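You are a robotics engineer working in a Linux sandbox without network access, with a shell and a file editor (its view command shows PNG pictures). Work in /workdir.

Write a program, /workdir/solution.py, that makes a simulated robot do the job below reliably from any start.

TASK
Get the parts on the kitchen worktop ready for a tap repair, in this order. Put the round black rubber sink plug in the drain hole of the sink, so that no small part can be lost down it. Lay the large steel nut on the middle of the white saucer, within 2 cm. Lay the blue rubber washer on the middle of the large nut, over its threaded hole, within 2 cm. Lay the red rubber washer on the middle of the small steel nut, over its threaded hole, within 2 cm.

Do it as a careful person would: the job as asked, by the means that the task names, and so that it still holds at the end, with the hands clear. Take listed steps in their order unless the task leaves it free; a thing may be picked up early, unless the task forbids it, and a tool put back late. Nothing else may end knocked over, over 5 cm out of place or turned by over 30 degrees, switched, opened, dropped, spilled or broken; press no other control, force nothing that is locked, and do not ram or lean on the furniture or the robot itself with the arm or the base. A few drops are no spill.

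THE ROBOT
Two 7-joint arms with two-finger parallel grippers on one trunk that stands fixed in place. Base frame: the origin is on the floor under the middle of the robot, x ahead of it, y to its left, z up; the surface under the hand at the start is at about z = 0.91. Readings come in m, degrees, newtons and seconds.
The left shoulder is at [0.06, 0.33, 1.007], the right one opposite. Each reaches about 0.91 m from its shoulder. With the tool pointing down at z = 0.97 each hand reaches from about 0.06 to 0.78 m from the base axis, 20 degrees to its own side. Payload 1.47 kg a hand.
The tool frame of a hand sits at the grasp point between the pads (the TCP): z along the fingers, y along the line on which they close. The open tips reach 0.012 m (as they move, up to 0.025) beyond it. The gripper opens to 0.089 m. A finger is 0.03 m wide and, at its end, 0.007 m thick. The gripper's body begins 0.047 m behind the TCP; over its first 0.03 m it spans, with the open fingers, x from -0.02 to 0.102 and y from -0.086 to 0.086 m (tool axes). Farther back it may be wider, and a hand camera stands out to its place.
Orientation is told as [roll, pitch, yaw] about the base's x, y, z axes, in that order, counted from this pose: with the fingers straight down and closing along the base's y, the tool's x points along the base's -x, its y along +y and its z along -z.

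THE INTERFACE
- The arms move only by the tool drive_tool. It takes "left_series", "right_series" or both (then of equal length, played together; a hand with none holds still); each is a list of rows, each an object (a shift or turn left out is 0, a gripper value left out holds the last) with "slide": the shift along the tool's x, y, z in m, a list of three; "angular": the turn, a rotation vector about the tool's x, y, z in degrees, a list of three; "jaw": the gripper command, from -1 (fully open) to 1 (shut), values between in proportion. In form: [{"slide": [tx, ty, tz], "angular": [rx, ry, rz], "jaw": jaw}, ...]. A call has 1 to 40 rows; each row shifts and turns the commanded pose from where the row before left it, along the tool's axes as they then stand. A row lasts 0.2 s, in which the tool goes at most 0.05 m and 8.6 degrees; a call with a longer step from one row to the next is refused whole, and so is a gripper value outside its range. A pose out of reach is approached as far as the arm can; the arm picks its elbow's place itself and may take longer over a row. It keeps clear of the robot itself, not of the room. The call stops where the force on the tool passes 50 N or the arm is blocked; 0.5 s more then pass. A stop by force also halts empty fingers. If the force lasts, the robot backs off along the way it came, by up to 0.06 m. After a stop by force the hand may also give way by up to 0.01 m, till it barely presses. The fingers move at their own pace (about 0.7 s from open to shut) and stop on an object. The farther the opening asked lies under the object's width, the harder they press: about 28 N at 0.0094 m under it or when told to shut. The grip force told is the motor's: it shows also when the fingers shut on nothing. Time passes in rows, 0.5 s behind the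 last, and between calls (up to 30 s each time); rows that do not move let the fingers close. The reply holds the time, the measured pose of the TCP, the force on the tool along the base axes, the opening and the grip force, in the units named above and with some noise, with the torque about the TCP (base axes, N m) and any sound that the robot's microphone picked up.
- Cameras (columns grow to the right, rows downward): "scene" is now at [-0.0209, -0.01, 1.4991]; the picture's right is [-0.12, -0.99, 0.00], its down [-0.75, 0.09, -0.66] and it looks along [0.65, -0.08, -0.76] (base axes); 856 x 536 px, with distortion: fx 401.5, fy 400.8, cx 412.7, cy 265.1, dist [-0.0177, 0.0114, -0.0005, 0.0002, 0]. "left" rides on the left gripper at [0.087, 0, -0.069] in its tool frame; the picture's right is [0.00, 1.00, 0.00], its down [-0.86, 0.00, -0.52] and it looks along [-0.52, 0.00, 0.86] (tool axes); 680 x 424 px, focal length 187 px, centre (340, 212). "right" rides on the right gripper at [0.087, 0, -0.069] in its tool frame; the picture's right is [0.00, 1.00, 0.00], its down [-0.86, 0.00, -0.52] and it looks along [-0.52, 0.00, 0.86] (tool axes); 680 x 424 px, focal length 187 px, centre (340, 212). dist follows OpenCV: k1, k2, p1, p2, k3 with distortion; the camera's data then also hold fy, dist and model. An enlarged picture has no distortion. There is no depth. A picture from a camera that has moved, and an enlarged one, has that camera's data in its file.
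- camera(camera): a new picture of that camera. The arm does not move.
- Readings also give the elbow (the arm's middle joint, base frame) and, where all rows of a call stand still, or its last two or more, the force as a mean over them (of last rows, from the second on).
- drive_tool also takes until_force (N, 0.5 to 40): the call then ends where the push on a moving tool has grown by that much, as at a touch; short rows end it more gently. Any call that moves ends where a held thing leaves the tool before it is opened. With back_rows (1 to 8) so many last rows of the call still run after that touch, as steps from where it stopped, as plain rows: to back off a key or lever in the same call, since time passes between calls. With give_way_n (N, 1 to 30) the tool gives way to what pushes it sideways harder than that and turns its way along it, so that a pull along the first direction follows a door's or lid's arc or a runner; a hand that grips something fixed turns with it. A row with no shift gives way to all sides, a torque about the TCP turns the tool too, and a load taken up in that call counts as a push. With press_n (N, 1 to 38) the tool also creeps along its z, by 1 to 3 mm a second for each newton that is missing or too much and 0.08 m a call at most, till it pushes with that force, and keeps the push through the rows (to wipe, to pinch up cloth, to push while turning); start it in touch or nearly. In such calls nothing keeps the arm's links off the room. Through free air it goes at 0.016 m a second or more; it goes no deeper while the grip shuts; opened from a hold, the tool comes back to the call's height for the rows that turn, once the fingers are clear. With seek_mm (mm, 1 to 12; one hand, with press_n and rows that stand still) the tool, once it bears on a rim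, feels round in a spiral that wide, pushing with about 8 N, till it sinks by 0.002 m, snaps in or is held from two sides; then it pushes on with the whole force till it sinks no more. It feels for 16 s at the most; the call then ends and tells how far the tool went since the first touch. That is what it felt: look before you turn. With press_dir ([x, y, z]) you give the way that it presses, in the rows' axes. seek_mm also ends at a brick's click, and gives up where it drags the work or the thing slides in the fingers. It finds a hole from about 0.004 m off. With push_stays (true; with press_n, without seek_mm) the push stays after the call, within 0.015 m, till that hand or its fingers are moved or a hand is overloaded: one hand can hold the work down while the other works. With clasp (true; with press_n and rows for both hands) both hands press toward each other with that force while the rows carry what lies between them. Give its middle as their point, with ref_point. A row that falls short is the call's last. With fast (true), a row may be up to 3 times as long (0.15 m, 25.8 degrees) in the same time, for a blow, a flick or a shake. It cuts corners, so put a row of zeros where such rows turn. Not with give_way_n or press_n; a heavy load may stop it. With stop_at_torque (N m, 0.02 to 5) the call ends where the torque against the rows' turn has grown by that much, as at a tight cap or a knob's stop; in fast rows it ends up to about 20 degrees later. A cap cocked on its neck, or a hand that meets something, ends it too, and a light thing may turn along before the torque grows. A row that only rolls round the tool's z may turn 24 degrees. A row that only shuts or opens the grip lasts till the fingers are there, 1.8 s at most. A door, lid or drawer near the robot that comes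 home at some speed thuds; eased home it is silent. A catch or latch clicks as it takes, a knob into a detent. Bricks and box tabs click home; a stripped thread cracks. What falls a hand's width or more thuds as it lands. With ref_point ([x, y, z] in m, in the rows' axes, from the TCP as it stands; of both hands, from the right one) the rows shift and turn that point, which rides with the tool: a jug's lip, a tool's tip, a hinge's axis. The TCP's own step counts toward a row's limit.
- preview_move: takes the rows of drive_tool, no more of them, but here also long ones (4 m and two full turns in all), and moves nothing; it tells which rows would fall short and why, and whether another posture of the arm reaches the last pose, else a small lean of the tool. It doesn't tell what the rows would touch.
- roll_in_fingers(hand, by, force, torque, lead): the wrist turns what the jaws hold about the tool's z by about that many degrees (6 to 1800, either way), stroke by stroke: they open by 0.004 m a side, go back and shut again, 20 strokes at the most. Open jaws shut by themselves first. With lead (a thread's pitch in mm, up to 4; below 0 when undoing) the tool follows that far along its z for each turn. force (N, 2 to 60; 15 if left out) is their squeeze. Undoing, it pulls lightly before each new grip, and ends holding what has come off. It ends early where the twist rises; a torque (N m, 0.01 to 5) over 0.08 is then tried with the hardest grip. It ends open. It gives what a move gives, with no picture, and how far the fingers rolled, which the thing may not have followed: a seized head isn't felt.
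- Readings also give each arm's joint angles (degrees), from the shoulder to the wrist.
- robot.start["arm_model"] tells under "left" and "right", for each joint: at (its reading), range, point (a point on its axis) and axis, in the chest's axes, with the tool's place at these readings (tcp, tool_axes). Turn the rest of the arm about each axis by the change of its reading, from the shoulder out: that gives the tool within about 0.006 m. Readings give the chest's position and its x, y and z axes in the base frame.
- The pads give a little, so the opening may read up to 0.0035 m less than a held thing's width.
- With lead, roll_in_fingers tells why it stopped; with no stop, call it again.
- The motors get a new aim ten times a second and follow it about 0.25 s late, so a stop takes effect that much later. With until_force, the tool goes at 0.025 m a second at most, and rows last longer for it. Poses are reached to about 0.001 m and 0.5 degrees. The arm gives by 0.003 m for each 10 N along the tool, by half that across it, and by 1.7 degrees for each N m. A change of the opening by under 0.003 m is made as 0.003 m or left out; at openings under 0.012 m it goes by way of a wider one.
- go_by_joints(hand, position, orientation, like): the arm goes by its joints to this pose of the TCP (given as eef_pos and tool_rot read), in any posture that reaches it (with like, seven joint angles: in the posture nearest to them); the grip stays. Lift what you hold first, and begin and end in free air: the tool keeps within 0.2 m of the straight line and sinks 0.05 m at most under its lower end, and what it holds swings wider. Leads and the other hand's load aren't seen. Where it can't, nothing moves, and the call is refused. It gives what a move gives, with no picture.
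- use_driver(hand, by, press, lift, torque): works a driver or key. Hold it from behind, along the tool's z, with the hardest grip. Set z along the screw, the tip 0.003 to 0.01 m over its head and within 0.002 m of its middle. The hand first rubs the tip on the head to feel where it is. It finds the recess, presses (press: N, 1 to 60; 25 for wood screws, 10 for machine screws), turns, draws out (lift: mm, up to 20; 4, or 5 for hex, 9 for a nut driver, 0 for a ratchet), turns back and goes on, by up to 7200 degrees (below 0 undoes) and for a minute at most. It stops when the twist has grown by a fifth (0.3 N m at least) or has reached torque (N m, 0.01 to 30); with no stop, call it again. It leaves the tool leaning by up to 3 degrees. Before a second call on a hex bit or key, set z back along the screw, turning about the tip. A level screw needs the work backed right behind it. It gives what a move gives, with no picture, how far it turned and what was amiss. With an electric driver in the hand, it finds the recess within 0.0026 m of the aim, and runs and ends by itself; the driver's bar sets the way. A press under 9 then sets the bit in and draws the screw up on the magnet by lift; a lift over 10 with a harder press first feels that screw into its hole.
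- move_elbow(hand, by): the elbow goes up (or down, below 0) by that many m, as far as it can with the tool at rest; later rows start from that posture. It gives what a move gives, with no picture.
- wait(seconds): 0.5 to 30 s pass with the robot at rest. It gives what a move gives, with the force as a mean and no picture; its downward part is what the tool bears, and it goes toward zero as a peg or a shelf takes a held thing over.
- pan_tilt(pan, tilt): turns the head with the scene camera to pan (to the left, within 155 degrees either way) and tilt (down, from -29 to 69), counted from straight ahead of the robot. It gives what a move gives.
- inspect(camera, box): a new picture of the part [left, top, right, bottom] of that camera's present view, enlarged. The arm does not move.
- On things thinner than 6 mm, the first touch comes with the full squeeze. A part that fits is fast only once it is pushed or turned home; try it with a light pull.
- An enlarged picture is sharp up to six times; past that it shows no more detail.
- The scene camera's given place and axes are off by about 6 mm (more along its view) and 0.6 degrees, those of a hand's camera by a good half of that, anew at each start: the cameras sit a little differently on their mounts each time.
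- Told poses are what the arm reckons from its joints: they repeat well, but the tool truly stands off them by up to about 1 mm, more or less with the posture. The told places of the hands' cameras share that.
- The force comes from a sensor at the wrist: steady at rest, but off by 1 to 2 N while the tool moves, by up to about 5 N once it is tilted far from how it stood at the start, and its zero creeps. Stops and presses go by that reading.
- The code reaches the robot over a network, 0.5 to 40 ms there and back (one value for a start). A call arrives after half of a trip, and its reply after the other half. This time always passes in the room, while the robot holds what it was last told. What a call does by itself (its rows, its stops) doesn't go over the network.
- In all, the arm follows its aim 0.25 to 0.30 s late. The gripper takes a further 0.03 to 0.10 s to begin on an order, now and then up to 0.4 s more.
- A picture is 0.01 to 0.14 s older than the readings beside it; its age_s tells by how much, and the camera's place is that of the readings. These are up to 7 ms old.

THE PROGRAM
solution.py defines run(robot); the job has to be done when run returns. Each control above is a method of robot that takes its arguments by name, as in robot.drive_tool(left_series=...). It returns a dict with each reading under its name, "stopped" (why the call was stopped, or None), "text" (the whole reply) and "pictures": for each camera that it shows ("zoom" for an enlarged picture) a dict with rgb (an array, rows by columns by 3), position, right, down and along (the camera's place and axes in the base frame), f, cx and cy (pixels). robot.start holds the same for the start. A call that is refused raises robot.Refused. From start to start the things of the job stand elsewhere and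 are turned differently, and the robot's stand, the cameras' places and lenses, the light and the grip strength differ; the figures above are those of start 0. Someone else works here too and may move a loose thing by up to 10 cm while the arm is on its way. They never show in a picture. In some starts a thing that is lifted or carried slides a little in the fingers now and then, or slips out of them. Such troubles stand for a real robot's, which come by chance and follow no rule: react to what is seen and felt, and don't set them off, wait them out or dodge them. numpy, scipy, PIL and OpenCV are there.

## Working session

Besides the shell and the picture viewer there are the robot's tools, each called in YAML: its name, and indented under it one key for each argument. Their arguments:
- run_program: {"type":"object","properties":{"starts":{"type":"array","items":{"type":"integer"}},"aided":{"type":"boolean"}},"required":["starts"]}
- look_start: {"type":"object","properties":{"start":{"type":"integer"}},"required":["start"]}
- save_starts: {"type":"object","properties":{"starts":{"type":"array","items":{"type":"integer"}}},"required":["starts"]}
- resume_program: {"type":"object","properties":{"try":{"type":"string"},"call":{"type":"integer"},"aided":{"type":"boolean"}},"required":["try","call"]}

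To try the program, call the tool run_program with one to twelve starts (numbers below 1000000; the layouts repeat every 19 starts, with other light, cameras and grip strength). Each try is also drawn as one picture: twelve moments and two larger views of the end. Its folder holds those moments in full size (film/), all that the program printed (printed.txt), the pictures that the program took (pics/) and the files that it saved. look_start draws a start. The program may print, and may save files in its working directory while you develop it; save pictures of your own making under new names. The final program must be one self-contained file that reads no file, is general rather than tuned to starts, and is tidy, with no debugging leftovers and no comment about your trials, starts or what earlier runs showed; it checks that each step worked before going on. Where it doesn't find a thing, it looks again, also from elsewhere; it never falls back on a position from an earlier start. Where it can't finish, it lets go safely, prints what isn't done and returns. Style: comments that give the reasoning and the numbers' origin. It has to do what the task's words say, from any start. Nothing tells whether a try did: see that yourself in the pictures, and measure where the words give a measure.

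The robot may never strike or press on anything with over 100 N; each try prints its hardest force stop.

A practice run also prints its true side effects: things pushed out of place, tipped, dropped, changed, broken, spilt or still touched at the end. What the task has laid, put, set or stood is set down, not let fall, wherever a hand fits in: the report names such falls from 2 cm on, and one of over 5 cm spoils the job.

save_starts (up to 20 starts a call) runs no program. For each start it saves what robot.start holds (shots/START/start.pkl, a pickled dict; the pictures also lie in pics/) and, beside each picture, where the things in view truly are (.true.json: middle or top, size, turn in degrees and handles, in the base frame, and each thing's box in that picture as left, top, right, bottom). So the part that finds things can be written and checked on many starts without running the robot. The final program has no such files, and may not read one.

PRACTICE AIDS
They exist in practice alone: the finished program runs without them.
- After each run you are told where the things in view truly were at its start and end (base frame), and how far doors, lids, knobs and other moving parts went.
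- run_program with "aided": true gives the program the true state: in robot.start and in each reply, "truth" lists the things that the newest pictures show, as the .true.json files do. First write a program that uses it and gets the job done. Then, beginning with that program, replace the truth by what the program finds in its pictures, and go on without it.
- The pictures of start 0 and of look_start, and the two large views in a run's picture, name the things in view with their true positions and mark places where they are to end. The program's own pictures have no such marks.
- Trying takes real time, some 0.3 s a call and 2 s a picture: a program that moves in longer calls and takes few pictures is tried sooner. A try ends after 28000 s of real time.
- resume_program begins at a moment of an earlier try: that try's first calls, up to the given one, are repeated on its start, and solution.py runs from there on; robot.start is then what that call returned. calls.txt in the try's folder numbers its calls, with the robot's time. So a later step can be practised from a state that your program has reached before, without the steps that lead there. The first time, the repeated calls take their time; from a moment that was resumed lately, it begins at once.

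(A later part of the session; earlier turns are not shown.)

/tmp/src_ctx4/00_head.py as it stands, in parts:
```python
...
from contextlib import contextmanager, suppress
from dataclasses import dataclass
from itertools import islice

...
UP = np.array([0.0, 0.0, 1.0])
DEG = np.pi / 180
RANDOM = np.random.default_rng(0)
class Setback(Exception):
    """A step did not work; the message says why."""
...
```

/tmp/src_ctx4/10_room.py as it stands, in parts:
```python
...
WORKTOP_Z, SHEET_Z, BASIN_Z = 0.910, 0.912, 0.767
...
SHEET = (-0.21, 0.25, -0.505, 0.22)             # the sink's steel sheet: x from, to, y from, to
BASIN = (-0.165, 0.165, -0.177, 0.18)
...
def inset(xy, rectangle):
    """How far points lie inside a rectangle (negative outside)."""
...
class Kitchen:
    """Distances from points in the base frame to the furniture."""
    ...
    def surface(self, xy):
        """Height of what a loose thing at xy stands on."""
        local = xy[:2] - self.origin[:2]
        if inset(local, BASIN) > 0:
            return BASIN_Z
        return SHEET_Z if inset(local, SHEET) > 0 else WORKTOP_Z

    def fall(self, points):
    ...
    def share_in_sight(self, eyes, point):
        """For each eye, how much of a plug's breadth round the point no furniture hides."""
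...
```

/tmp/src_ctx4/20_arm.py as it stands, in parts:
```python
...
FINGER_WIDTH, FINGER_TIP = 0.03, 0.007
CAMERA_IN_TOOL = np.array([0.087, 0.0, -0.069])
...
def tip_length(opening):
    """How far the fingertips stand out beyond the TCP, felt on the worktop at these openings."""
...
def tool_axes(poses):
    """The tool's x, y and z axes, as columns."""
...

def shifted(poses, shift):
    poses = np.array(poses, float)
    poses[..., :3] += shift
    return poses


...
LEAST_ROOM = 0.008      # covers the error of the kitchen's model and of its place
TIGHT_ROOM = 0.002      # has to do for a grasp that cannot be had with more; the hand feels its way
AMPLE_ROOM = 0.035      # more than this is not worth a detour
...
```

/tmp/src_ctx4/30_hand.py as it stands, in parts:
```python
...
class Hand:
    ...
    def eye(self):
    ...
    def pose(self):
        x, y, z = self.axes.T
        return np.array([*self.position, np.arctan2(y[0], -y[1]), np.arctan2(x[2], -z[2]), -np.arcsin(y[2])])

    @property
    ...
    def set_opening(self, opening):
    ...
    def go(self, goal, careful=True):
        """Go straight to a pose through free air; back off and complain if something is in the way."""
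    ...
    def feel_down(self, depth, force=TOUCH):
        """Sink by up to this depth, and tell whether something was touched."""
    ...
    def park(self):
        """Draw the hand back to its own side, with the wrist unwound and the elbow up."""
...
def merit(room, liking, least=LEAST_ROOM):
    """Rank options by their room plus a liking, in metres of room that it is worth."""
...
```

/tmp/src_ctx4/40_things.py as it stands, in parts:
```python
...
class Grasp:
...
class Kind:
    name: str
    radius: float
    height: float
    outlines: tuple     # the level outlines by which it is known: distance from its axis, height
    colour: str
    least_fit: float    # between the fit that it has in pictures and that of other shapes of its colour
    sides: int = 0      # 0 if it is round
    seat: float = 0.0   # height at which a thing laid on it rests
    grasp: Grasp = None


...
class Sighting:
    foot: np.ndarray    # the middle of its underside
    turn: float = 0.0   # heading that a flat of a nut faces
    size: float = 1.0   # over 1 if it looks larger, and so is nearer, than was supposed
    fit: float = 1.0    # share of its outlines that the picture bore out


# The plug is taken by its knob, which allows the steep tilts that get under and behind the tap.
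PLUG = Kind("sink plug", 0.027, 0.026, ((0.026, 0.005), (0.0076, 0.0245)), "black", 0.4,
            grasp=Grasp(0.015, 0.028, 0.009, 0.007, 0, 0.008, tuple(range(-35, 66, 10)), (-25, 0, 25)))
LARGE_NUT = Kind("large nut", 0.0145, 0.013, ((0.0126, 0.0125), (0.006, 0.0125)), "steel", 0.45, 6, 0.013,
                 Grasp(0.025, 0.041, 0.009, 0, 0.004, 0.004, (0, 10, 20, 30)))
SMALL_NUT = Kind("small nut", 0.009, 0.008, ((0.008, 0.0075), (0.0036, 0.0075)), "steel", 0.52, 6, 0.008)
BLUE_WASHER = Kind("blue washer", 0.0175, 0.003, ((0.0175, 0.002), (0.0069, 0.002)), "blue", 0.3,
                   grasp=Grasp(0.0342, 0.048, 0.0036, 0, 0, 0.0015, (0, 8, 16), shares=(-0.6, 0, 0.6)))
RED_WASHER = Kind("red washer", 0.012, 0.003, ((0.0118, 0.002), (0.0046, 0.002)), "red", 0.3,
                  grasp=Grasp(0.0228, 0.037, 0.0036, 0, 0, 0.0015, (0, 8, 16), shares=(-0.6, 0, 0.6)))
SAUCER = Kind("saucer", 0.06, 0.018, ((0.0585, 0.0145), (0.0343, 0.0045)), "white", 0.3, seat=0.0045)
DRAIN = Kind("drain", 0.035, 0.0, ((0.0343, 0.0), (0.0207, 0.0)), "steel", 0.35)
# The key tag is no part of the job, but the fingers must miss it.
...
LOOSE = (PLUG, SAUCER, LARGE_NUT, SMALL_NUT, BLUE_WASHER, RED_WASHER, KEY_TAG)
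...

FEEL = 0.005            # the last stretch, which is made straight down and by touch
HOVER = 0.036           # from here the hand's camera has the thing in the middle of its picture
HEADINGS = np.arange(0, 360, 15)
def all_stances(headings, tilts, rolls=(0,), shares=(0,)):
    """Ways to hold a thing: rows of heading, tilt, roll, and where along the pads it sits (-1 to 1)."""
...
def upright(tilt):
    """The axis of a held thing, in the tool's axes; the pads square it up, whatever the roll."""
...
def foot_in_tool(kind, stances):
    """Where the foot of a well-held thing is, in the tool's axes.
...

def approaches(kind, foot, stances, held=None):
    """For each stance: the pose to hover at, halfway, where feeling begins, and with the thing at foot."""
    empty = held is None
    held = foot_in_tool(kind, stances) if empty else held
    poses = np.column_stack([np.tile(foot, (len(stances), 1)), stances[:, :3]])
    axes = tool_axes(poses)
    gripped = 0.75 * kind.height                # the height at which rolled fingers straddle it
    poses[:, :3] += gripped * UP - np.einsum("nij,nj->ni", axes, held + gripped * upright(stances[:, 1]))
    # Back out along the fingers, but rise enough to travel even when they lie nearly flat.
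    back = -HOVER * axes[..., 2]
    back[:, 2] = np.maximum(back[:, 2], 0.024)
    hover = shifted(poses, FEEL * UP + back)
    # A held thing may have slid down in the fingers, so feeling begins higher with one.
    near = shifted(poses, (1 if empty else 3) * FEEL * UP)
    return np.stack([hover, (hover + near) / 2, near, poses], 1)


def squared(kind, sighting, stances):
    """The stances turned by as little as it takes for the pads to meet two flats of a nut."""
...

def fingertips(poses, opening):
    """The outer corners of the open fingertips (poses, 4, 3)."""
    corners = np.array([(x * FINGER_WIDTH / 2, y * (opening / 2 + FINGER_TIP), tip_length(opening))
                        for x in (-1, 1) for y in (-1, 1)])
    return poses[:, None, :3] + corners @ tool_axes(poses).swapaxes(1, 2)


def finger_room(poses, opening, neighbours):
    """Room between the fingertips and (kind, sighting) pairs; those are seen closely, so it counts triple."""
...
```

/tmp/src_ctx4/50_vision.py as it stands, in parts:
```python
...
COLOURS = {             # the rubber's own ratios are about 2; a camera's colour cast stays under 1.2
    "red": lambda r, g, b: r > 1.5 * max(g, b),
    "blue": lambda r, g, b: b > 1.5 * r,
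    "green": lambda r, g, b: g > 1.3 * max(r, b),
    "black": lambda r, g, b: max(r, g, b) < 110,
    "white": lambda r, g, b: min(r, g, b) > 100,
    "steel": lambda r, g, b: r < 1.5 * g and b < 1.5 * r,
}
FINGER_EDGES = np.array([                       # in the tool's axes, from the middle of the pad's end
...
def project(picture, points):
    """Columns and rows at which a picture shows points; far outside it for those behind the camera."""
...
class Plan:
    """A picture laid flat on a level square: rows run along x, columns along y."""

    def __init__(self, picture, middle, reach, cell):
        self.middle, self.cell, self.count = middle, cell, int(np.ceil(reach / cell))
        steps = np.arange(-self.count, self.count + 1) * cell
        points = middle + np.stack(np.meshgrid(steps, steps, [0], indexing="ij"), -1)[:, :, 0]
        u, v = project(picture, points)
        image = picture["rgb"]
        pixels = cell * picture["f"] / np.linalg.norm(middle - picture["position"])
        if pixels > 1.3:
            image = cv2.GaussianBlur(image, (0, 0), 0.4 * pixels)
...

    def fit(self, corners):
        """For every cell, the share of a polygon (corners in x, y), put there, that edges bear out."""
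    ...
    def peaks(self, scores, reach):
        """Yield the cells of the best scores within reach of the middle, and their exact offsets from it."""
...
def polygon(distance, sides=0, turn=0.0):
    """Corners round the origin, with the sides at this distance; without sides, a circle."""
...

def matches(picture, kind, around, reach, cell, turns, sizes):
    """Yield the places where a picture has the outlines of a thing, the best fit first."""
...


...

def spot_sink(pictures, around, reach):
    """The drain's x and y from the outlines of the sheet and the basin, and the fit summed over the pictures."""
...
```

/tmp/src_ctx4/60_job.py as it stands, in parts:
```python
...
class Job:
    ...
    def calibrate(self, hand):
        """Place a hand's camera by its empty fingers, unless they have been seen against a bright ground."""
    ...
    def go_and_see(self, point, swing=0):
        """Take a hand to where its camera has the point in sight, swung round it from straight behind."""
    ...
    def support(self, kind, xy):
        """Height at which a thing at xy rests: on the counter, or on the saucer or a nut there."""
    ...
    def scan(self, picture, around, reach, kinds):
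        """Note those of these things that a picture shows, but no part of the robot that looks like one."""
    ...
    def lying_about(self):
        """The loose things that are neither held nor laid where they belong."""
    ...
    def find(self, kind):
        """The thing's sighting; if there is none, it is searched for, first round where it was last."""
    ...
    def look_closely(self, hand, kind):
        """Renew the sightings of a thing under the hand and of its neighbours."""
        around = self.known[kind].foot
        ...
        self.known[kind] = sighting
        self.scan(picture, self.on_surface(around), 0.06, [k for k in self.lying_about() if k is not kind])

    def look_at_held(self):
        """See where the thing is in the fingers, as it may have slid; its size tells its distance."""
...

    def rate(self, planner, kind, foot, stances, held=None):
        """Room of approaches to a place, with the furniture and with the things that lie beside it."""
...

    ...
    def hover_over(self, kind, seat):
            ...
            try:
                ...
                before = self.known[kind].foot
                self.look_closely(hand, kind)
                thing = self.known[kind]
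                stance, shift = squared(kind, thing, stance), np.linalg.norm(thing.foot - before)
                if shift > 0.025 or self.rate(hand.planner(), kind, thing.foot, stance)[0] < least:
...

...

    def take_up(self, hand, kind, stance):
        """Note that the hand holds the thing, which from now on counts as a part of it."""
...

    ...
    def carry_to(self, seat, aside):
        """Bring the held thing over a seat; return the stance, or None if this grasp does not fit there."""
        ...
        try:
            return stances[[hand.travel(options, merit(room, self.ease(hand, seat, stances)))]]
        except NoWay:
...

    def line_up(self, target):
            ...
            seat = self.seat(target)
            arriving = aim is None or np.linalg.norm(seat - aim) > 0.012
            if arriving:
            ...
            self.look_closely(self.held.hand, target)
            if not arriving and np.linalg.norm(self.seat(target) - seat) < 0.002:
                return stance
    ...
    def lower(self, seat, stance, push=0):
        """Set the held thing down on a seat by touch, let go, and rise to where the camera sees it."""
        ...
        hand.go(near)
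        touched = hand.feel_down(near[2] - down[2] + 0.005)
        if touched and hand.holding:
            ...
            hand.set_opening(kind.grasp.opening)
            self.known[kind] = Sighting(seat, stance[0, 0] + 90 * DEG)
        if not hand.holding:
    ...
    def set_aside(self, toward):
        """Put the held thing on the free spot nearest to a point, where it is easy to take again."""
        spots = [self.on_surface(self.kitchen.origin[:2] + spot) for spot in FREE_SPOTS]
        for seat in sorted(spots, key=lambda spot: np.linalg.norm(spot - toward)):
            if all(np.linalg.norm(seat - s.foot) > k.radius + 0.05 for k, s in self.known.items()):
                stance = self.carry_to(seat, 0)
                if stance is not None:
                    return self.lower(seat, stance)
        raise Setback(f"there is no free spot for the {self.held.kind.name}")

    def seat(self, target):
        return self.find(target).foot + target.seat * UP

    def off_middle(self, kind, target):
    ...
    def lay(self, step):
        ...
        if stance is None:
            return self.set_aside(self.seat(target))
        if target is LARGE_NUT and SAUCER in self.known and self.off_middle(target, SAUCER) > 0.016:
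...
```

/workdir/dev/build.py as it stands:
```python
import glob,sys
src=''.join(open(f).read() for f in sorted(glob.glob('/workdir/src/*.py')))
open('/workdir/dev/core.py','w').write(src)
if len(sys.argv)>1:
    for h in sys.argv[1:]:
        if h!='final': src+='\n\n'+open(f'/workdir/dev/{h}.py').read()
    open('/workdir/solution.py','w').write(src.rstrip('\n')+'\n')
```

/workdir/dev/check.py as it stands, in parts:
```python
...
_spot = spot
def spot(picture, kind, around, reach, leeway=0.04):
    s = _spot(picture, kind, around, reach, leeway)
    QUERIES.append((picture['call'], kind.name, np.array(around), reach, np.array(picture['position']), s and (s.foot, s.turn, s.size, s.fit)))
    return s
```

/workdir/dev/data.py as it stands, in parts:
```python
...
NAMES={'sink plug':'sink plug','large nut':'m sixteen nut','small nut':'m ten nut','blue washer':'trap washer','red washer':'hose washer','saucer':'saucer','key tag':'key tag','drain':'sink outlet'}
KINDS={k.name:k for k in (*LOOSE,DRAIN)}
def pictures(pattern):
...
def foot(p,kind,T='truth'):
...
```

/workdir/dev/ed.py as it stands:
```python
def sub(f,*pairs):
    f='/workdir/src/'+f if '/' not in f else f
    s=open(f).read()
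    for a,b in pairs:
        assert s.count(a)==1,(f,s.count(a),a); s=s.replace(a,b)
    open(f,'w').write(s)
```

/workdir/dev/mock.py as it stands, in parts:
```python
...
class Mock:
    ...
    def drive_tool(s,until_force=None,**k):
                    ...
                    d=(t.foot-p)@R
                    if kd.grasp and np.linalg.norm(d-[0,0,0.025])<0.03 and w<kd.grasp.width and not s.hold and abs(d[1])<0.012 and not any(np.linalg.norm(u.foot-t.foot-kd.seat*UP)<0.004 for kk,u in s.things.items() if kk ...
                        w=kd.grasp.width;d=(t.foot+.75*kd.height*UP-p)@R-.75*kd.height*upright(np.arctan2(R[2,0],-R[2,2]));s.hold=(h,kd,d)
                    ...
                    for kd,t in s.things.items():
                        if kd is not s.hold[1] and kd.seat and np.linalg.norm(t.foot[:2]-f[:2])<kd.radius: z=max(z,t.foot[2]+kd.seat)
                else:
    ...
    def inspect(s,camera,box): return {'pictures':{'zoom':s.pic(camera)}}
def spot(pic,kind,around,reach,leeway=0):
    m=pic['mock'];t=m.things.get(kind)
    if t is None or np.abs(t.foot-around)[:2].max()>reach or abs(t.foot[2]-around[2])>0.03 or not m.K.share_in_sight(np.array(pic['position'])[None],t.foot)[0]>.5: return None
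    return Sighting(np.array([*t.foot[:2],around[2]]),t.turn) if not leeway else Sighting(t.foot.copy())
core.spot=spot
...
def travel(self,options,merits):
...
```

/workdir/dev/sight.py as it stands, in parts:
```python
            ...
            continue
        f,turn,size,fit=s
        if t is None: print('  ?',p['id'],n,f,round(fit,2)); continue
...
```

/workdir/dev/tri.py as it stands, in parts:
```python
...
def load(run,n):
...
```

```bash
cd /workdir/dev; cat > e1.py <<'E'
from ed import sub
sub('00_head.py',("from dataclasses import dataclass\n","from dataclasses import dataclass, field, replace\nfrom functools import partial\n"))
sub('10_room.py',('''        """Height of what a loose thing at xy stands on."""
        local = xy[:2] - self.origin[:2]
        if inset(local, BASIN) > 0:
            return BASIN_Z
        return SHEET_Z if inset(local, SHEET) > 0 else WORKTOP_Z
''','''        """Height of the counter or of the basin's floor at these places."""
        local = xy[..., :2] - self.origin[:2]
        return np.select([inset(local, BASIN) > 0, inset(local, SHEET) > 0], [BASIN_Z, SHEET_Z], WORKTOP_Z)
'''))
sub('20_arm.py',('''def shifted(poses, shift):''','''def as_poses(positions, axes):
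    x, y, z = np.moveaxis(axes, (-1, -2), (0, 1))
    angles = np.arctan2(y[0], -y[1]), np.arctan2(x[2], -z[2]), -np.arcsin(y[2])
    return np.concatenate([positions, np.stack(angles, -1)], -1)


def shifted(poses, shift):'''))
sub('30_hand.py',('''        x, y, z = self.axes.T
        return np.array([*self.position, np.arctan2(y[0], -y[1]), np.arctan2(x[2], -z[2]), -np.arcsin(y[2])])
''','''        return as_poses(self.position, self.axes)
'''))
sub('40_things.py',
('''    seat: float = 0.0   # height at which a thing laid on it rests
''','''    top: tuple = ()     # where other things may lie on it: distances from its axis, heights there
'''),
('''    turn: float = 0.0   # heading that a flat of a nut faces
    size: float = 1.0   # over 1 if it looks larger, and so is nearer, than was supposed
    fit: float = 1.0    # share of its outlines that the picture bore out
''','''    turn: float = 0.0   # heading that a flat of a nut faces
    size: float = 1.0   # over 1 if it looks larger, and so is nearer, than was supposed
    fit: float = 1.0    # share of its outlines that the picture bore out
    lean: np.ndarray = field(default_factory=partial(np.zeros, 3))      # a rotation vector, from level

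    @property
    def axes(self):
        return Rotation.from_rotvec(self.lean).as_matrix()

    @property
    def tilt(self):
        return np.linalg.norm(self.lean)
'''),
('"steel", 0.45, 6, 0.013,\n                 Grasp(','"steel", 0.45, 6,\n                 ((0, 0.0135), (0.013, 0.013)), Grasp('),
('"steel", 0.52, 6, 0.008)','"steel", 0.52, 6,\n                 ((0, 0.0085), (0.008, 0.008)))'),
('"white", 0.3, seat=0.0045)','"white", 0.3,\n              top=((0.029, 0.06), (0.0045, 0.018)))'),
('"steel", 0.35)','"steel", 0.35, top=((0.035,), (0.0,)))'),
('''FEEL = 0.005            # the last stretch, which is made straight down and by touch
HOVER = 0.036 ''','''FEEL = 0.008            # the last stretch, which is made straight down and by touch
HOVER = 0.036 '''),
('''def approaches(kind, foot, stances, held=None):
    """For each stance: the pose to hover at, halfway, where feeling begins, and with the thing at foot."""
    empty = held is None
    held = foot_in_tool(kind, stances) if empty else held
    poses = np.column_stack([np.tile(foot, (len(stances), 1)), stances[:, :3]])
    axes = tool_axes(poses)
    gripped = 0.75 * kind.height                # the height at which rolled fingers straddle it
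    poses[:, :3] += gripped * UP - np.einsum("nij,nj->ni", axes, held + gripped * upright(stances[:, 1]))
''','''def approaches(kind, place, stances, held=None):
    """For each stance: the pose to hover at, halfway, where feeling begins, and with the thing in place."""
    empty = held is None
    held = foot_in_tool(kind, stances) if empty else held
    axes = place.axes @ tool_axes(np.insert(stances[:, :3], [0, 0, 0], 0, axis=1))
    gripped = 0.75 * kind.height                # the height at which rolled fingers straddle it
    middle = np.einsum("nij,nj->ni", axes, held + gripped * upright(stances[:, 1]))
    poses = as_poses(place.foot + gripped * place.axes[:, 2] - middle, axes)
'''),
('''    hover = shifted(poses, FEEL * UP + back)
''','''    hover = shifted(poses, 0.005 * UP + back)
'''),
('(1 if empty else 3) * FEEL','(1 if empty else 2) * FEEL'),
('''def fingertips(poses, opening):
    """The outer corners of the open fingertips (poses, 4, 3)."""
    corners = np.array([(x * FINGER_WIDTH / 2, y * (opening / 2 + FINGER_TIP), tip_length(opening))
                        for x in (-1, 1) for y in (-1, 1)])
    return poses[:, None, :3] + corners @ tool_axes(poses).swapaxes(1, 2)
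''','''def fingertips(poses, grasp):
    """Points (poses, points, 3) that the fingertips sweep as they close, with 0.004 to spare."""
    points = np.array([(x, side * y, tip_length(grasp.width)) for side in (-1, 1)
                       for x in np.linspace(-1, 1, 5) * (FINGER_WIDTH / 2 + 0.004)
                       for y in (grasp.width / 2, grasp.opening / 2 + FINGER_TIP + 0.004)])
    return poses[:, None, :3] + points @ tool_axes(poses).swapaxes(1, 2)
'''))
s=open('/workdir/src/50_vision.py').read()
a=s.index('def matches('); b=s.index('def spot_sink')
s=s[:a]+'''def matches(picture, kind, guess, reach, cell, turns, sizes):
    """Yield the places round a guess where a picture has the outlines of a thing, the best fit first."""
    cell = max(cell, 0.7 * np.linalg.norm(guess.foot - picture["position"]) / picture["f"])
    distances, heights = np.transpose(kind.outlines)
    axes, side = guess.axes, reach + 1.2 * kind.radius + 4 * cell
    plans = [Plan(picture, guess.foot + height * axes[:, 2], side, cell, axes) for height in heights]
    shapes = [(turn, size) for turn in (turns if kind.sides else [0]) for size in sizes]
    # A long outline is less often matched by chance than a short one, so it weighs more.
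    fits = np.array([np.average([plan.fit(polygon(size * distance, kind.sides, turn))
                                 for plan, distance in zip(plans, distances)], 0, np.sqrt(distances))
                     for turn, size in shapes])
    for (row, column), offset in plans[0].peaks(fits.max(0), reach):
        best = fits[:, row, column].argmax()
        yield Sighting(guess.foot + axes @ offset, *shapes[best], fits[best, row, column], guess.lean)


def colour_share(picture, kind, sighting):
    """How much of the ring just inside the outer outline has the colour of the thing."""
    distance, height = kind.outlines[0]
    ring = np.insert(polygon(0.75 * distance), 2, height, axis=1) @ sighting.axes.T
    u, v = project(picture, sighting.foot + ring)
    image = np.moveaxis(cv2.blur(picture["rgb"], (2, 2)), 2, 0)
    colours = (ndimage.map_coordinates(channel, (v, u), float, order=0, mode="nearest") for channel in image)
    return COLOURS[kind.colour](*colours).mean()


def spot(picture, kind, around, reach, settle=lambda guess: guess, askew=False, leeway=0.04):
    """The sighting of a thing within reach of a point and about level with it, or None.

    settle moves a guess to the height at which it would rest. With askew it may lean by up to 45
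    degrees. It may look larger or smaller by the leeway, as its distance is not exactly known.
    """
    def sizes(step):
        return 1 + step * np.arange(-int(leeway / step), int(leeway / step) + 1)

    def worth(sighting):                        # of two like fits, the more level one is the likelier
        return sighting.fit - 0.15 * sighting.tilt

    def best_lean(guess, step, count, reach, turns):
        leans = [guess.lean + step * np.array([x - count, y - count, 0]) for x, y in np.ndindex(2 * [2 * count + 1])]
        return max((next(matches(picture, kind, settle(replace(guess, lean=lean)), reach, rough, turns, [1]))
                    for lean in leans if np.linalg.norm(lean) < 48 * DEG), key=worth)

    rough, all_turns, near_turns = kind.radius / 16, np.arange(0, 60, 10) * DEG, np.arange(-6, 7, 3) * DEG
    guesses = islice(matches(picture, kind, Sighting(around), reach, rough, all_turns, sizes(0.05)), 10)
    guesses = [guess for guess in guesses if guess.fit > kind.least_fit / (3 if askew else 2)
               and colour_share(picture, kind, guess) > 0.2]
    sightings = []
    for guess in guesses[:3]:
        if askew:
            guess = best_lean(guess, 15 * DEG, 3, 0.6 * kind.radius, all_turns)
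            guess = best_lean(guess, 5 * DEG, 2, 0.3 * kind.radius, guess.turn + near_turns[::2])
        sighting = next(matches(picture, kind, settle(guess), kind.radius / 7, kind.radius / 40,
                                guess.turn + near_turns, sizes(0.013)))
        if worth(sighting) > kind.least_fit and colour_share(picture, kind, sighting) > 0.5:
            sightings.append(sighting)
    return max(sightings, key=worth, default=None)


'''+s[b:]
open('/workdir/src/50_vision.py','w').write(s)
sub('50_vision.py',
('''    "red": lambda r, g, b: r > 1.5 * max(g, b),
    "blue": lambda r, g, b: b > 1.5 * r,
    "green": lambda r, g, b: g > 1.3 * max(r, b),
    "black": lambda r, g, b: max(r, g, b) < 110,
    "white": lambda r, g, b: min(r, g, b) > 100,
    "steel": lambda r, g, b: r < 1.5 * g and b < 1.5 * r,
''','''    "red": lambda r, g, b: r > 1.5 * np.maximum(g, b),
    "blue": lambda r, g, b: b > 1.5 * r,
    "green": lambda r, g, b: g > 1.3 * np.maximum(r, b),
    "black": lambda r, g, b: np.max([r, g, b], 0) < 110,
    "white": lambda r, g, b: np.min([r, g, b], 0) > 100,
    "steel": lambda r, g, b: (r < 1.5 * g) & (b < 1.5 * r),
'''),
('''    """A picture laid flat on a level square: rows run along x, columns along y."""

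    def __init__(self, picture, middle, reach, cell):
        self.middle, self.cell, self.count = middle, cell, int(np.ceil(reach / cell))
''','''    """A picture laid flat on a square in the room: rows run along the x of its axes, columns along y."""

    def __init__(self, picture, middle, reach, cell, axes=np.eye(3)):
        self.cell, self.count = cell, int(np.ceil(reach / cell))
'''),
('''        points = middle + np.stack(np.meshgrid(steps, steps, [0], indexing="ij"), -1)[:, :, 0]
''','''        points = middle + np.stack(np.meshgrid(steps, steps, indexing="ij"), -1) @ axes.T[:2]
'''))
E
python3 e1.py; grep -n "" ../src/60_job.py | sed -n '100,130p'
```

```text
100:                    yield self.hand_view(hand, place, reach), place
101:            yield self.head_view(place, reach), place
102:        for swing in (0, 70, -70):
103:            for place in places:
104:                with suppress(Setback):
105:                    yield self.hand_view(self.go_and_see(place, swing), place, reach), place
106:            self.mistaken.clear()
107:
108:    # Keeping track of the things ------------------------------------------------------------------
109:
110:    def on_surface(self, xy):
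111:        return np.array([*xy[:2], self.kitchen.surface(xy)])
112:
113:    def support(self, kind, xy):
114:        """Height at which a thing at xy rests: on the counter, or on the saucer or a nut there."""
115:        heights = [sighting.foot[2] + other.seat for other, sighting in self.known.items()
116:                   if kind.grasp and kind is not PLUG and other.seat and other is not kind
117:                   and np.linalg.norm(sighting.foot[:2] - xy[:2]) < 0.75 * other.radius]
118:        return max([self.kitchen.surface(xy), *heights])
119:
120:    def sight(self, picture, kind, around, reach):
121:        """Look for a resting thing in a picture, and look again at the height it turns out to have."""
122:        sighting = spot(picture, kind, around, reach)
123:        if sighting is not None:
124:            height = self.support(kind, sighting.foot)
125:            if abs(height - around[2]) > 0.001:
126:                ray = sighting.foot - picture["position"]
127:                sighting = spot(picture, kind, sighting.foot + ray * (height - around[2]) / ray[2], 0.012)
128:        return sighting
129:
130:    def scan(self, picture, around, reach, kinds):
```

```bash
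cd /workdir/dev; cat > e2.py <<'E'
from ed import sub
sub('40_things.py',('''    """Points (poses, points, 3) that the fingertips sweep as they close, with 0.004 to spare."""
    points = np.array([(x, side * y, tip_length(grasp.width)) for side in (-1, 1)
                       for x in np.linspace(-1, 1, 5) * (FINGER_WIDTH / 2 + 0.004)
                       for y in (grasp.width / 2, grasp.opening / 2 + FINGER_TIP + 0.004)])
''','''    """Points (poses, points, 3) that the fingertips sweep as they close."""
    points = np.array([(x * FINGER_WIDTH / 2, side * y, tip_length(grasp.width)) for x in (-1, 0, 1)
                       for side in (-1, 1) for y in (grasp.width / 2, grasp.opening / 2 + FINGER_TIP)])
'''))
s=open('/workdir/src/60_job.py').read()
a=s.index('    def support('); b=s.index('    def scan(')
s=s[:a]+'''    def ground(self, kind, points):
        """Height of what is under these points; a thing that is carried may get on to the saucer or a nut."""
        height = self.kitchen.surface(points)
        for other, sighting in self.known.items():
            if kind.grasp and other.top and other is not kind:
                distance = np.linalg.norm(points[..., :2] - sighting.foot[:2], axis=-1)
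                height = np.maximum(height, sighting.foot[2] + np.interp(distance, *other.top, right=-1))
        return height

    def settle(self, kind, eye, guess):
        """The guess, moved along the line of sight till its middle or its lowest edge comes to rest."""
        ray = guess.foot - eye
        heights = np.arange(BASIN_Z, min(eye[2], WORKTOP_Z + 0.04), 0.0005)[::-1]
        feet = guess.foot + np.outer(heights - guess.foot[2], ray / ray[2])
        edge = kind.radius * guess.axes @ np.cross(guess.lean, UP) / (guess.tilt + 1e-9)
        rest = np.maximum(self.ground(kind, feet), self.ground(kind, feet + edge) - edge[2])
        return replace(guess, foot=feet[np.argmax(heights < rest + 0.0003)])

    def sight(self, picture, kind, around, reach):
        """Look for a resting thing in a picture. One that has been handled may lie askew."""
        return spot(picture, kind, around, reach, partial(self.settle, kind, picture["position"]),
                    askew=kind.grasp and kind in self.lost)

'''+s[b:]
a=s.index('    def rate(self, planner'); b=s.index('    def take_up(')
s=s[:a]+'''    def rate(self, planner, kind, place, stances, held=None):
        """Room of approaches to a place, with the furniture and with the things that lie beside it."""
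        options = approaches(kind, place, stances, held)
        neighbours = [(other, sighting) for other, sighting in self.known.items() if other is not kind
                      and sighting.foot[2] + other.height > place.foot[2] - 0.002
                      and np.linalg.norm(sighting.foot[:2] - place.foot[:2]) > other.radius]
        beside = finger_room(options[:, -1], kind.grasp.opening, neighbours)
        # Brushing past a loose thing is bad, but no reason to give up.
        return np.minimum(planner.rate(options), np.maximum(beside, LEAST_ROOM + 0.001 * np.exp(beside)))

    def held_up(self, kind, stances):
        """By what share of a thing's height the sink's sheet, the saucer or a nut may hold the tips up."""
        tips = fingertips(approaches(kind, self.known[kind], stances)[:, -1], kind.grasp)
        ground = self.ground(kind, tips + np.insert(polygon(0.004, 6), 2, 0, axis=1)[:, None, None]).max(0)
        return np.maximum(ground - tips[..., 2] + kind.grasp.gap, 0).max(1) / kind.height

    @staticmethod
    def ease(hand, foot, stances):
        """Liking for headings that keep the wrist unwound, and for few turns of it."""
        x, y, _ = foot - hand.arm.shoulder
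        return 0.002 * np.cos(stances[:, 0] - np.arctan2(y, x)) + 0.001 * np.cos(stances[:, 0] - hand.pose[3])

    def grasps(self, hand, kind, seat):
        """Stances in which a hand might take a thing, and their merits."""
        grasp, thing = kind.grasp, self.known[kind]
        planner = hand.planner(grasp.opening, alone=True)
        at_seat = self.rate(planner, kind, seat, all_stances(HEADINGS, grasp.tilts))
        at_seat = at_seat.reshape(len(grasp.tilts), -1).max(1)

        def judge(stances):
            room = self.rate(planner, kind, thing, stances)
            later = np.interp(stances[:, 1] / DEG, grasp.tilts, at_seat)
            # A grasp that does not fit at the seat costs a stop on the way and a second grasp.
            cost = np.where(later >= 1.5 * LEAST_ROOM, 0.4 * (AMPLE_ROOM - later), 0.012)
            cost += np.abs(stances[:, 1:]) @ (0.004 if kind is PLUG else 0.08, 0.02, 0.003)
            hover = approaches(kind, thing, stances)[:, 0]
            eyes = hover[:, :3] + tool_axes(hover) @ CAMERA_IN_TOOL
            cost += 0.03 * (1 - self.kitchen.share_in_sight(eyes, thing.foot)) + 0.004 * hand.parked
            cost += 0.06 * self.held_up(kind, stances)
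            for foot, heading in self.missed:
                if np.linalg.norm(foot - thing.foot) < 0.01:
                    cost += 0.01 * np.cos(stances[:, 0] - heading) ** 8
            # The less room there is, the more it alone counts.
            return room, (self.ease(hand, thing.foot, stances) - cost) * np.maximum(room / AMPLE_ROOM, 0.2)

        stances = squared(kind, thing, all_stances(HEADINGS, grasp.tilts, grasp.rolls, grasp.shares))
        stances = np.unique(stances.round(6), axis=0)
        room, liking = judge(stances)
        # In a tight place the room is in a narrow range, which is sought round the best stances so far.
        limits = [(grasp.tilts[end] * DEG, grasp.rolls[end] * DEG, share) for end, share in ((0, -0.6), (-1, 0.6))]
        for spread in (1, 0.6, 0.3) if kind is PLUG and room.max() > -0.03 else ():
            best = stances[np.argsort(room + liking)[-10:]].repeat(20, axis=0)
            more = RANDOM.normal(best, spread * np.array([0.15, 0.1, 0.1, 0.5]))
            more[:, 1:] = np.clip(more[:, 1:], *limits)
            stances = np.vstack([stances, more])
            room, liking = np.hstack([(room, liking), judge(more)])
        return stances, merit(room, liking, TIGHT_ROOM)

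    def hover_over(self, kind, seat):
        """Bring open fingers over a thing, till two looks in a row agree; return the hand and its stance."""
        for _ in range(4):
            thing = self.find(kind)
            hand, stances, merits = max(((hand, *self.grasps(hand, kind, seat)) for hand in self.hands),
                                        key=lambda choice: choice[2].max())
            hand.other.park()
            hand.set_opening(kind.grasp.opening)
            try:
                stance = stances[[hand.travel(approaches(kind, thing, stances), merits)]]
            except NoWay:
                # Seen from afar, it may be 0.02 off, and so seem to lie in a tighter place than it does.
                hand.park()
                self.look_closely(self.go_and_see(thing.foot), kind)
                continue
            least = min(LEAST_ROOM, self.rate(hand.planner(), kind, thing, stance)[0] - 0.001)
            most = self.held_up(kind, stance)[0] + 0.4
            self.calibrate(hand)
            for look in range(3):
                before, thing = thing, self.look_closely(hand, kind)
                stance, shift = squared(kind, thing, stance), np.linalg.norm(thing.foot - before.foot)
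                if (shift > 0.025 or self.rate(hand.planner(), kind, thing, stance)[0] < least
                        or self.held_up(kind, stance)[0] > most):
                    break
                if look and shift < 0.003:
                    return hand, stance
                hand.go(approaches(kind, thing, stance)[0, 0])
        raise Setback(f"no hand could be lined up with the {kind.name}")

    def pick(self, kind, seat):
        grasp = kind.grasp
        hand, stance = self.hover_over(kind, seat)
        hover, _, near, _ = approaches(kind, self.known[kind], stance)[0]
        hand.go(near)
        # Beside a washer that lies on a nut the fingertips touch nothing, and stop 0.004 under it.
        hand.feel_down(FEEL + grasp.gap + 0.004)
        if grasp.gap:
            hand.go(shifted(hand.aim, grasp.gap * UP))
        hand.set_opening(grasp.width - grasp.squeeze)
        if hand.holding and abs(hand.opening - grasp.width) < 0.005:
            self.take_up(hand, kind, stance)
        else:
            hand.set_opening(grasp.opening)
        hand.go(near)
        hand.go(hover)
        if not self.held:
            self.missed.append((self.known[kind].foot, stance[0, 0]))
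            raise Setback(f"the fingers missed the {kind.name}")

'''+s[b:]
open('/workdir/src/60_job.py','w').write(s)
sub('60_job.py',
('''        """Renew the sightings of a thing under the hand and of its neighbours."""''','''        """Renew the sightings of a thing under the hand and of its neighbours, and return its own."""'''),
('''[k for k in self.lying_about() if k is not kind])
''','''[k for k in self.lying_about() if k is not kind])
        return sighting
'''),
('self.ease(hand, seat, stances)','self.ease(hand, seat.foot, stances)'),
('np.linalg.norm(seat - aim) > 0.012','np.linalg.norm(seat.foot - aim.foot) > 0.012'),
('np.linalg.norm(self.seat(target) - seat) < 0.002','np.linalg.norm(self.seat(target).foot - seat.foot) < 0.002'),
('near[2] - down[2] + 0.005','near[2] - down[2] + 0.008'),
('Sighting(seat, stance[0, 0] + 90 * DEG)','replace(seat, turn=stance[0, 0] + 90 * DEG)'),
('''        for seat in sorted(spots, key=lambda spot: np.linalg.norm(spot - toward)):
            if all(np.linalg.norm(seat - s.foot) > k.radius + 0.05 for k, s in self.known.items()):
                stance = self.carry_to(seat, 0)
                if stance is not None:
                    return self.lower(seat, stance)
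''','''        for foot in sorted(spots, key=lambda spot: np.linalg.norm(spot - toward)):
            if all(np.linalg.norm(foot - s.foot) > k.radius + 0.05 for k, s in self.known.items()):
                stance = self.carry_to(Sighting(foot), 0)
                if stance is not None:
                    return self.lower(Sighting(foot), stance)
'''),
('return self.find(target).foot + target.seat * UP','return Sighting(self.find(target).foot + np.interp(0, *target.top) * UP)'),
('return self.set_aside(self.seat(target))','return self.set_aside(self.seat(target).foot)'),
('''        self.look_closely(hand, kind)
        off = self.off_middle(kind, target)
''','''        if self.look_closely(hand, kind).tilt > 12 * DEG:
            raise Setback(f"the {kind.name} lies askew on the {target.name}")
        off = self.off_middle(kind, target)
'''))
sub('/workdir/dev/mock.py',
("np.linalg.norm(u.foot-t.foot-kd.seat*UP)<0.004 for kk,u in s.things.items() if kk is not kd and kd.seat","np.linalg.norm(u.foot-t.foot-kd.top[1][0]*UP)<0.004 for kk,u in s.things.items() if kk is not kd and kd.top"),
("kd is not s.hold[1] and kd.seat and","kd is not s.hold[1] and kd.top and"),("t.foot[2]+kd.seat)","t.foot[2]+kd.top[1][0])"),
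("def spot(pic,kind,around,reach,leeway=0):","def spot(pic,kind,around,reach,settle=None,askew=False,leeway=0):"),
("return Sighting(np.array([*t.foot[:2],around[2]]),t.turn) if not leeway else Sighting(t.foot.copy())","g=Sighting(t.foot.copy(),t.turn); return settle(g) if settle else g"))
sub('/workdir/dev/check.py',("def spot(picture, kind, around, reach, leeway=0.04):\n    s = _spot(picture, kind, around, reach, leeway)","def spot(picture, kind, around, reach, *a, **k):\n    s = _spot(picture, kind, around, reach, *a, **k)"),("s.size, s.fit)","s.size, s.fit, s.lean)"))
sub('/workdir/dev/sight.py',("f,turn,size,fit=s","f,turn,size,fit=s[:4]"))
E
python3 e2.py; cd ..; python3 dev/build.py; export OMP_NUM_THREADS=1; (python3 dev/stress.py 0 5 & python3 dev/stress.py 14 19; wait)
```

```text
0 0  t 110 pics 33 cpu 6 room 0.031 [] 
14 14  t 128 pics 28 cpu 6 room 0.019 [] 
1 1  t 111 pics 43 cpu 6 room 0.031 [] 
15 15  t 115 pics 43 cpu 6 room 0.029 [] 
16 16  t 120 pics 30 cpu 6 room 0.024 [] 
2 2  t 129 pics 42 cpu 7 room 0.012 [] 
17 17  t 134 pics 30 cpu 6 room 0.010 [] 
3 3  t 118 pics 31 cpu 6 room 0.033 [] 
4 4  t 160 pics 26 cpu 7 room 0.027 [] 
18 18  t 184 pics 33 cpu 13 room 0.004 [] 
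```

```bash
cd /workdir; cat > dev/replay.py <<'E'
"re-run the logged queries through the present vision: replay.py RUN askew(0/1) [kindname]"
import sys,time,collections; sys.path.insert(0,'/workdir/dev')
from data import *
S=collections.defaultdict(list); askew=int(sys.argv[2]); K={}
def job_for(p):
    j=Job.__new__(Job)
    if p['run'] not in K:
        L=pickle.load(open(p['run']+'/log.pkl','rb'))['log']
        o=next(t['top'] for _,_,r in L for t in r.get('truth') or [] if t['name']=='sink outlet'); K[p['run']]=Kitchen(o[:2])
    j.kitchen=K[p['run']]; j.known={}; j.lost={k:0 for k in LOOSE} if askew else {}
    for k in (SAUCER,LARGE_NUT,SMALL_NUT):
        f=foot(p,k,'T')
        if f is not None and f[2]<.92: j.known[k]=Sighting(f)
    return j
if __name__=='__main__':
  for p in pictures(sys.argv[1]):
    for _,n,around,reach,eye,old in p['queries']:
        k=KINDS[n]
        if reach in(.012,.018) or k is DRAIN or (askew and not k.grasp) or (len(sys.argv)>3 and sys.argv[3] not in n): continue
        t=p['T'].get(NAMES[n]); j=job_for(p); p['position']=eye; t0=time.time(); s=j.sight(p,k,around,reach); dt=time.time()-t0
        tag='head' if p['cam']=='scene' else 'close' if reach<=.06 else 'wide'; S['time',tag].append([dt]*6)
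        if s is None:
            if old is not None or (reach<=.03 and t and np.abs(t['centre']-around)[:2].max()<reach): print('  miss',p['id'],n,reach,'old fit',old and round(old[3],2),'tilt',t and t['tilt'])
            continue
        if t is None: print('  ?',p['id'],n,s.foot,round(s.fit,2)); continue
        e=(s.foot+s.axes[:,2]*k.height/2-t['centre'])*1000
        if np.linalg.norm(e[:2])>(25 if tag=='head' else 6) or abs(s.tilt/DEG-t['tilt'])>10: print('  OFF',p['id'],n,tag,reach,e.round(),'fit',round(s.fit,2),round(s.size,3),'lean',(s.lean[:2]/DEG).round(),'true',t['tilt'])
        else: S[n,tag+' askew'*(t['tilt']>4)].append([np.linalg.norm(e[:2]),e[2],s.fit,s.size,abs(s.tilt/DEG-t['tilt']),old is None])
  for key in sorted(S):
    a=np.array(S[key]); print(key,len(a),'xy %.1f max %.1f | z %.1f..%.1f | fit %.2f min %.2f | size %.3f..%.3f | tilt err %.0f | new %d'%(a[:,0].mean(),a[:,0].max(),a[:,1].min(),a[:,1].max(),a[:,2].mean(),a[:,2].min(),a[:,3].min(),a[:,3].max(),a[:,4].max(),a[:,5].sum()))
E
export OMP_NUM_THREADS=1; (python3 dev/replay.py 015 0 > /tmp/a.txt & python3 dev/replay.py 015 1 > /tmp/b.txt; wait); cat /tmp/a.txt; echo; cat /tmp/b.txt
```

```text
  miss 015_200/035 small nut 0.17 old fit 0.43 tilt 0
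('blue washer', 'close') 14 xy 0.9 max 1.6 | z 0.5..0.5 | fit 0.87 min 0.77 | size 1.000..1.013 | tilt err 0 | new 0
('blue washer', 'head') 3 xy 5.8 max 9.0 | z 0.5..0.5 | fit 0.85 min 0.84 | size 1.013..1.039 | tilt err 0 | new 0
('blue washer', 'wide') 2 xy 1.6 max 2.5 | z 0.5..0.5 | fit 0.86 min 0.81 | size 1.026..1.026 | tilt err 0 | new 0
('key tag', 'close') 3 xy 0.6 max 0.8 | z 0.5..0.5 | fit 0.81 min 0.78 | size 0.974..0.974 | tilt err 0 | new 0
('key tag', 'head') 4 xy 5.7 max 8.4 | z 0.5..0.5 | fit 0.75 min 0.65 | size 1.000..1.026 | tilt err 0 | new 0
('large nut', 'close') 20 xy 1.2 max 1.9 | z -0.0..0.5 | fit 0.77 min 0.54 | size 0.987..1.013 | tilt err 0 | new 0
('large nut', 'head') 5 xy 5.6 max 7.8 | z 0.5..0.5 | fit 0.85 min 0.72 | size 1.000..1.039 | tilt err 0 | new 0
('red washer', 'close') 25 xy 0.7 max 1.1 | z 0.5..0.5 | fit 0.88 min 0.84 | size 1.000..1.013 | tilt err 0 | new 0
('red washer', 'head') 5 xy 4.7 max 8.1 | z 0.5..0.5 | fit 0.86 min 0.84 | size 1.013..1.026 | tilt err 0 | new 0
('saucer', 'close') 22 xy 1.4 max 2.0 | z -0.0..-0.0 | fit 0.48 min 0.36 | size 0.987..1.013 | tilt err 0 | new 8
('saucer', 'head') 6 xy 6.7 max 9.6 | z -0.0..-0.0 | fit 0.54 min 0.31 | size 1.000..1.039 | tilt err 0 | new 2
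('sink plug', 'close') 20 xy 1.0 max 1.4 | z -0.0..0.0 | fit 0.77 min 0.56 | size 0.987..1.000 | tilt err 0 | new 0
('sink plug', 'head') 1 xy 5.9 max 5.9 | z -0.0..-0.0 | fit 0.59 min 0.59 | size 1.013..1.013 | tilt err 0 | new 0
('sink plug', 'wide') 4 xy 1.4 max 1.9 | z -0.0..-0.0 | fit 0.84 min 0.83 | size 0.987..1.000 | tilt err 0 | new 0
('small nut', 'close') 8 xy 0.4 max 0.7 | z -0.0..-0.0 | fit 0.90 min 0.88 | size 1.000..1.013 | tilt err 0 | new 0
('small nut', 'head') 3 xy 5.8 max 8.1 | z -0.0..-0.0 | fit 0.90 min 0.89 | size 1.000..1.026 | tilt err 0 | new 0
('time', 'close') 529 xy 0.1 max 0.6 | z 0.0..0.6 | fit 0.10 min 0.01 | size 0.007..0.620 | tilt err 1 | new 54
('time', 'head') 166 xy 0.2 max 0.7 | z 0.0..0.7 | fit 0.18 min 0.01 | size 0.014..0.731 | tilt err 1 | new 30
('time', 'wide') 27 xy 0.1 max 0.5 | z 0.0..0.5 | fit 0.13 min 0.03 | size 0.029..0.498 | tilt err 0 | new 3
Traceback (most recent call last):
  File "/workdir/dev/replay.py", line 20, in <module>
    t=p['T'].get(NAMES[n]); j=job_for(p); p['position']=eye; t0=time.time(); s=j.sight(p,k,around,reach); dt=time.time()-t0
                                                                               ~~~~~~~^^^^^^^^^^^^^^^^^^
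  File "/workdir/dev/core.py", line 1071, in sight
    return spot(picture, kind, around, reach, partial(self.settle, kind, picture["position"]),
  File "/workdir/dev/core.py", line 921, in spot
    guess = best_lean(guess, 15 * DEG, 3, 0.6 * kind.radius, all_turns)
  File "/workdir/dev/core.py", line 910, in best_lean
    leans = [guess.lean + step * np.array([x - count, y - count, 0]) for x, y in np.ndindex(2 * [2 * count + 1])]
                                                                                 ~~~~~~~~~~^^^^^^^^^^^^^^^^^^^^^
TypeError: 'list' object cannot be interpreted as an integer
```

```bash
cd /workdir/dev; python3 - <<'E'
from ed import sub
sub('50_vision.py',('''        leans = [guess.lean + step * np.array([x - count, y - count, 0]) for x, y in np.ndindex(2 * [2 * count + 1])]
''','''        steps = step * np.arange(-count, count + 1)
        leans = [guess.lean + (x, y, 0) for x in steps for y in steps]
'''))
E
cd ..; python3 dev/build.py; export OMP_NUM_THREADS=1; time (timeout 560 python3 dev/replay.py 016_start205 1 "large nut" > /tmp/a.txt & timeout 560 python3 dev/replay.py 015_start20[01] 1 > /tmp/b.txt; wait); cat /tmp/a.txt | cut -c1-150 | tail -40; echo; cat /tmp/b.txt
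```

```text
('blue washer', 'close') 6 xy 1.3 max 1.7 | z 0.5..0.5 | fit 0.87 min 0.80 | size 1.000..1.013 | tilt err 0 | new 0
('blue washer', 'head') 1 xy 4.0 max 4.0 | z 2.0..2.0 | fit 0.70 min 0.70 | size 1.000..1.000 | tilt err 5 | new 0
('blue washer', 'wide') 1 xy 3.4 max 3.4 | z 2.0..2.0 | fit 0.82 min 0.82 | size 1.000..1.000 | tilt err 5 | new 0
('large nut', 'close') 10 xy 1.4 max 1.9 | z -0.0..0.5 | fit 0.84 min 0.75 | size 1.000..1.013 | tilt err 0 | new 0
('large nut', 'head') 2 xy 4.6 max 4.8 | z 0.5..0.5 | fit 0.80 min 0.72 | size 1.000..1.026 | tilt err 0 | new 0
('red washer', 'close') 19 xy 0.8 max 1.1 | z 0.5..0.5 | fit 0.90 min 0.84 | size 1.000..1.013 | tilt err 0 | new 0
('red washer', 'head') 3 xy 3.9 max 4.2 | z 0.5..1.5 | fit 0.82 min 0.78 | size 0.987..1.013 | tilt err 5 | new 0
('sink plug', 'close') 14 xy 1.0 max 1.2 | z -0.0..0.0 | fit 0.75 min 0.56 | size 0.987..1.000 | tilt err 0 | new 0
('sink plug', 'head') 1 xy 7.1 max 7.1 | z 2.5..2.5 | fit 0.59 min 0.59 | size 1.000..1.000 | tilt err 5 | new 0
('sink plug', 'wide') 2 xy 1.8 max 1.9 | z -0.0..-0.0 | fit 0.83 min 0.83 | size 1.000..1.000 | tilt err 0 | new 0
('time', 'close') 133 xy 1.2 max 3.6 | z 0.0..3.6 | fit 1.17 min 0.02 | size 0.016..3.602 | tilt err 4 | new 155
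('time', 'head') 47 xy 1.1 max 3.6 | z 0.0..3.6 | fit 1.06 min 0.05 | size 0.050..3.565 | tilt err 4 | new 49
('time', 'wide') 14 xy 0.5 max 2.5 | z 0.0..2.5 | fit 0.53 min 0.05 | size 0.047..2.503 | tilt err 3 | new 7
real	9m20.012s
user	13m3.610s
sys	0m4.656s
```

```bash
cd /workdir; cat > dev/x.py <<'E'
import sys; sys.argv=['','016_start205','1']; sys.path.insert(0,'/workdir/dev')
from replay import *
import cProfile,pstats,itertools
P=[]
for p in pictures('016_start205'):
    if int(p['id'][-3:])>270: break
    if any(q[1]=='large nut' and q[5] is None or q[1]=='large nut' for q in p['queries']) and int(p['id'][-3:])>=130: P.append(p)
pr=cProfile.Profile(); pr.enable()
for p in P[:26]:
    _,n,around,reach,eye,old=[q for q in p['queries'] if q[1]=='large nut'][0]
    t=p['T']['m sixteen nut']; j=job_for(p); j.known.pop(LARGE_NUT,0); p['position']=eye; t0=time.time(); s=j.sight(p,LARGE_NUT,around,reach)
    inr=np.abs(t['centre']-around)[:2].max()<reach
    print(p['id'],p['cam'],reach,'in reach' if inr else '-', s and (((s.foot+s.axes[:,2]*.0065-t['centre'])*1000).round(1),(s.lean/DEG).round(),round(s.turn/DEG),round(s.size,3),round(s.fit,2)),'%.1fs'%(time.time()-t0),flush=True)
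pr.disable(); pstats.Stats(pr).sort_stats('tottime').print_stats(8)
E
OMP_NUM_THREADS=1 python3 dev/x.py 2>&1 | sed 's/np.float64//g' | cut -c1-150
```

```text
016_205/130 right 0.17 in reach (array([-0.3,  1.6, -1.5]), array([-5.,  0.,  0.]), 47, (1.026), (0.56)) 3.2s
016_205/131 scene 0.17 in reach (array([-3.7,  5.2, -0.6]), array([-10.,   0.,   0.]), 50, (0.974), (0.48)) 3.5s
016_205/132 right 0.17 in reach (array([-0.6,  1.7, -1. ]), array([-5.,  5.,  0.]), 46, (1.026), (0.56)) 3.2s
016_205/136 right 0.03 in reach (array([0.4, 0.7, 0.8]), array([-15.,   0.,   0.]), 50, (1.013), (0.65)) 3.6s
016_205/137 right 0.13 in reach (array([0.6, 1. , 0.8]), array([-15.,   0.,   0.]), 50, (1.0), (0.53)) 3.1s
016_205/138 right 0.17 in reach (array([0.7, 1.1, 0.8]), array([-15.,   0.,   0.]), 50, (1.013), (0.52)) 3.3s
016_205/139 scene 0.17 in reach (array([-3.5,  5. , -0.6]), array([-10.,   0.,   0.]), 50, (1.0), (0.49)) 3.4s
016_205/140 right 0.17 in reach (array([0.7, 1.1, 0.8]), array([-15.,   0.,   0.]), 47, (1.013), (0.53)) 2.8s
016_205/141 scene 0.17 in reach (array([-3.6,  4.9, -0.6]), array([-10.,   0.,   0.]), 50, (1.0), (0.5)) 3.1s
016_205/142 scene 0.17 - None 3.2s
016_205/143 scene 0.17 - None 3.2s
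016_205/147 scene 0.17 - None 3.2s
016_205/150 scene 0.17 - None 3.1s
016_205/151 scene 0.17 - None 3.1s
016_205/152 scene 0.17 - None 3.1s
016_205/155 scene 0.17 - None 3.2s
016_205/158 scene 0.17 - None 3.2s
016_205/160 right 0.17 in reach (array([-1.2,  1.8, -3. ]), array([0., 0., 0.]), 47, (1.0), (0.54)) 2.8s
016_205/162 right 0.17 in reach (array([-0.6,  1. , -0.6]), array([-10.,   0.,   0.]), 47, (1.013), (0.52)) 2.8s
016_205/164 right 0.17 - None 3.0s
016_205/169 right 0.17 - None 2.9s
016_205/171 right 0.17 - None 2.8s
016_205/173 right 0.17 - None 2.9s
016_205/176 right 0.17 - None 3.2s
016_205/178 right 0.17 - None 3.0s
016_205/180 right 0.17 - None 2.9s
         9791801 function calls (9528873 primitive calls) in 82.603 seconds

   Ordered by: internal time
   List reduced from 261 to 8 due to restriction <8>

   ncalls  tottime  percall  cumtime  percall filename:lineno(function)
   103776   53.287    0.001   53.287    0.001 {filter2D}
   592463    4.014    0.000    4.014    0.000 {method 'reduce' of 'numpy.ufunc' objects}
    51888    3.836    0.000   62.437    0.001 /workdir/dev/core.py:838(fit)
    14718    2.849    0.000    2.849    0.000 {GaussianBlur}
   214929    1.914    0.000    1.914    0.000 {method 'astype' of 'numpy.ndarray' objects}
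    10081    0.971    0.000    1.385    0.000 /workdir/dev/core.py:773(project)
   207552    0.930    0.000    0.930    0.000 {method 'at' of 'numpy.ufunc' objects}
     9808    0.905    0.000    4.709    0.000 /workdir/dev/core.py:786(edge_field)
```

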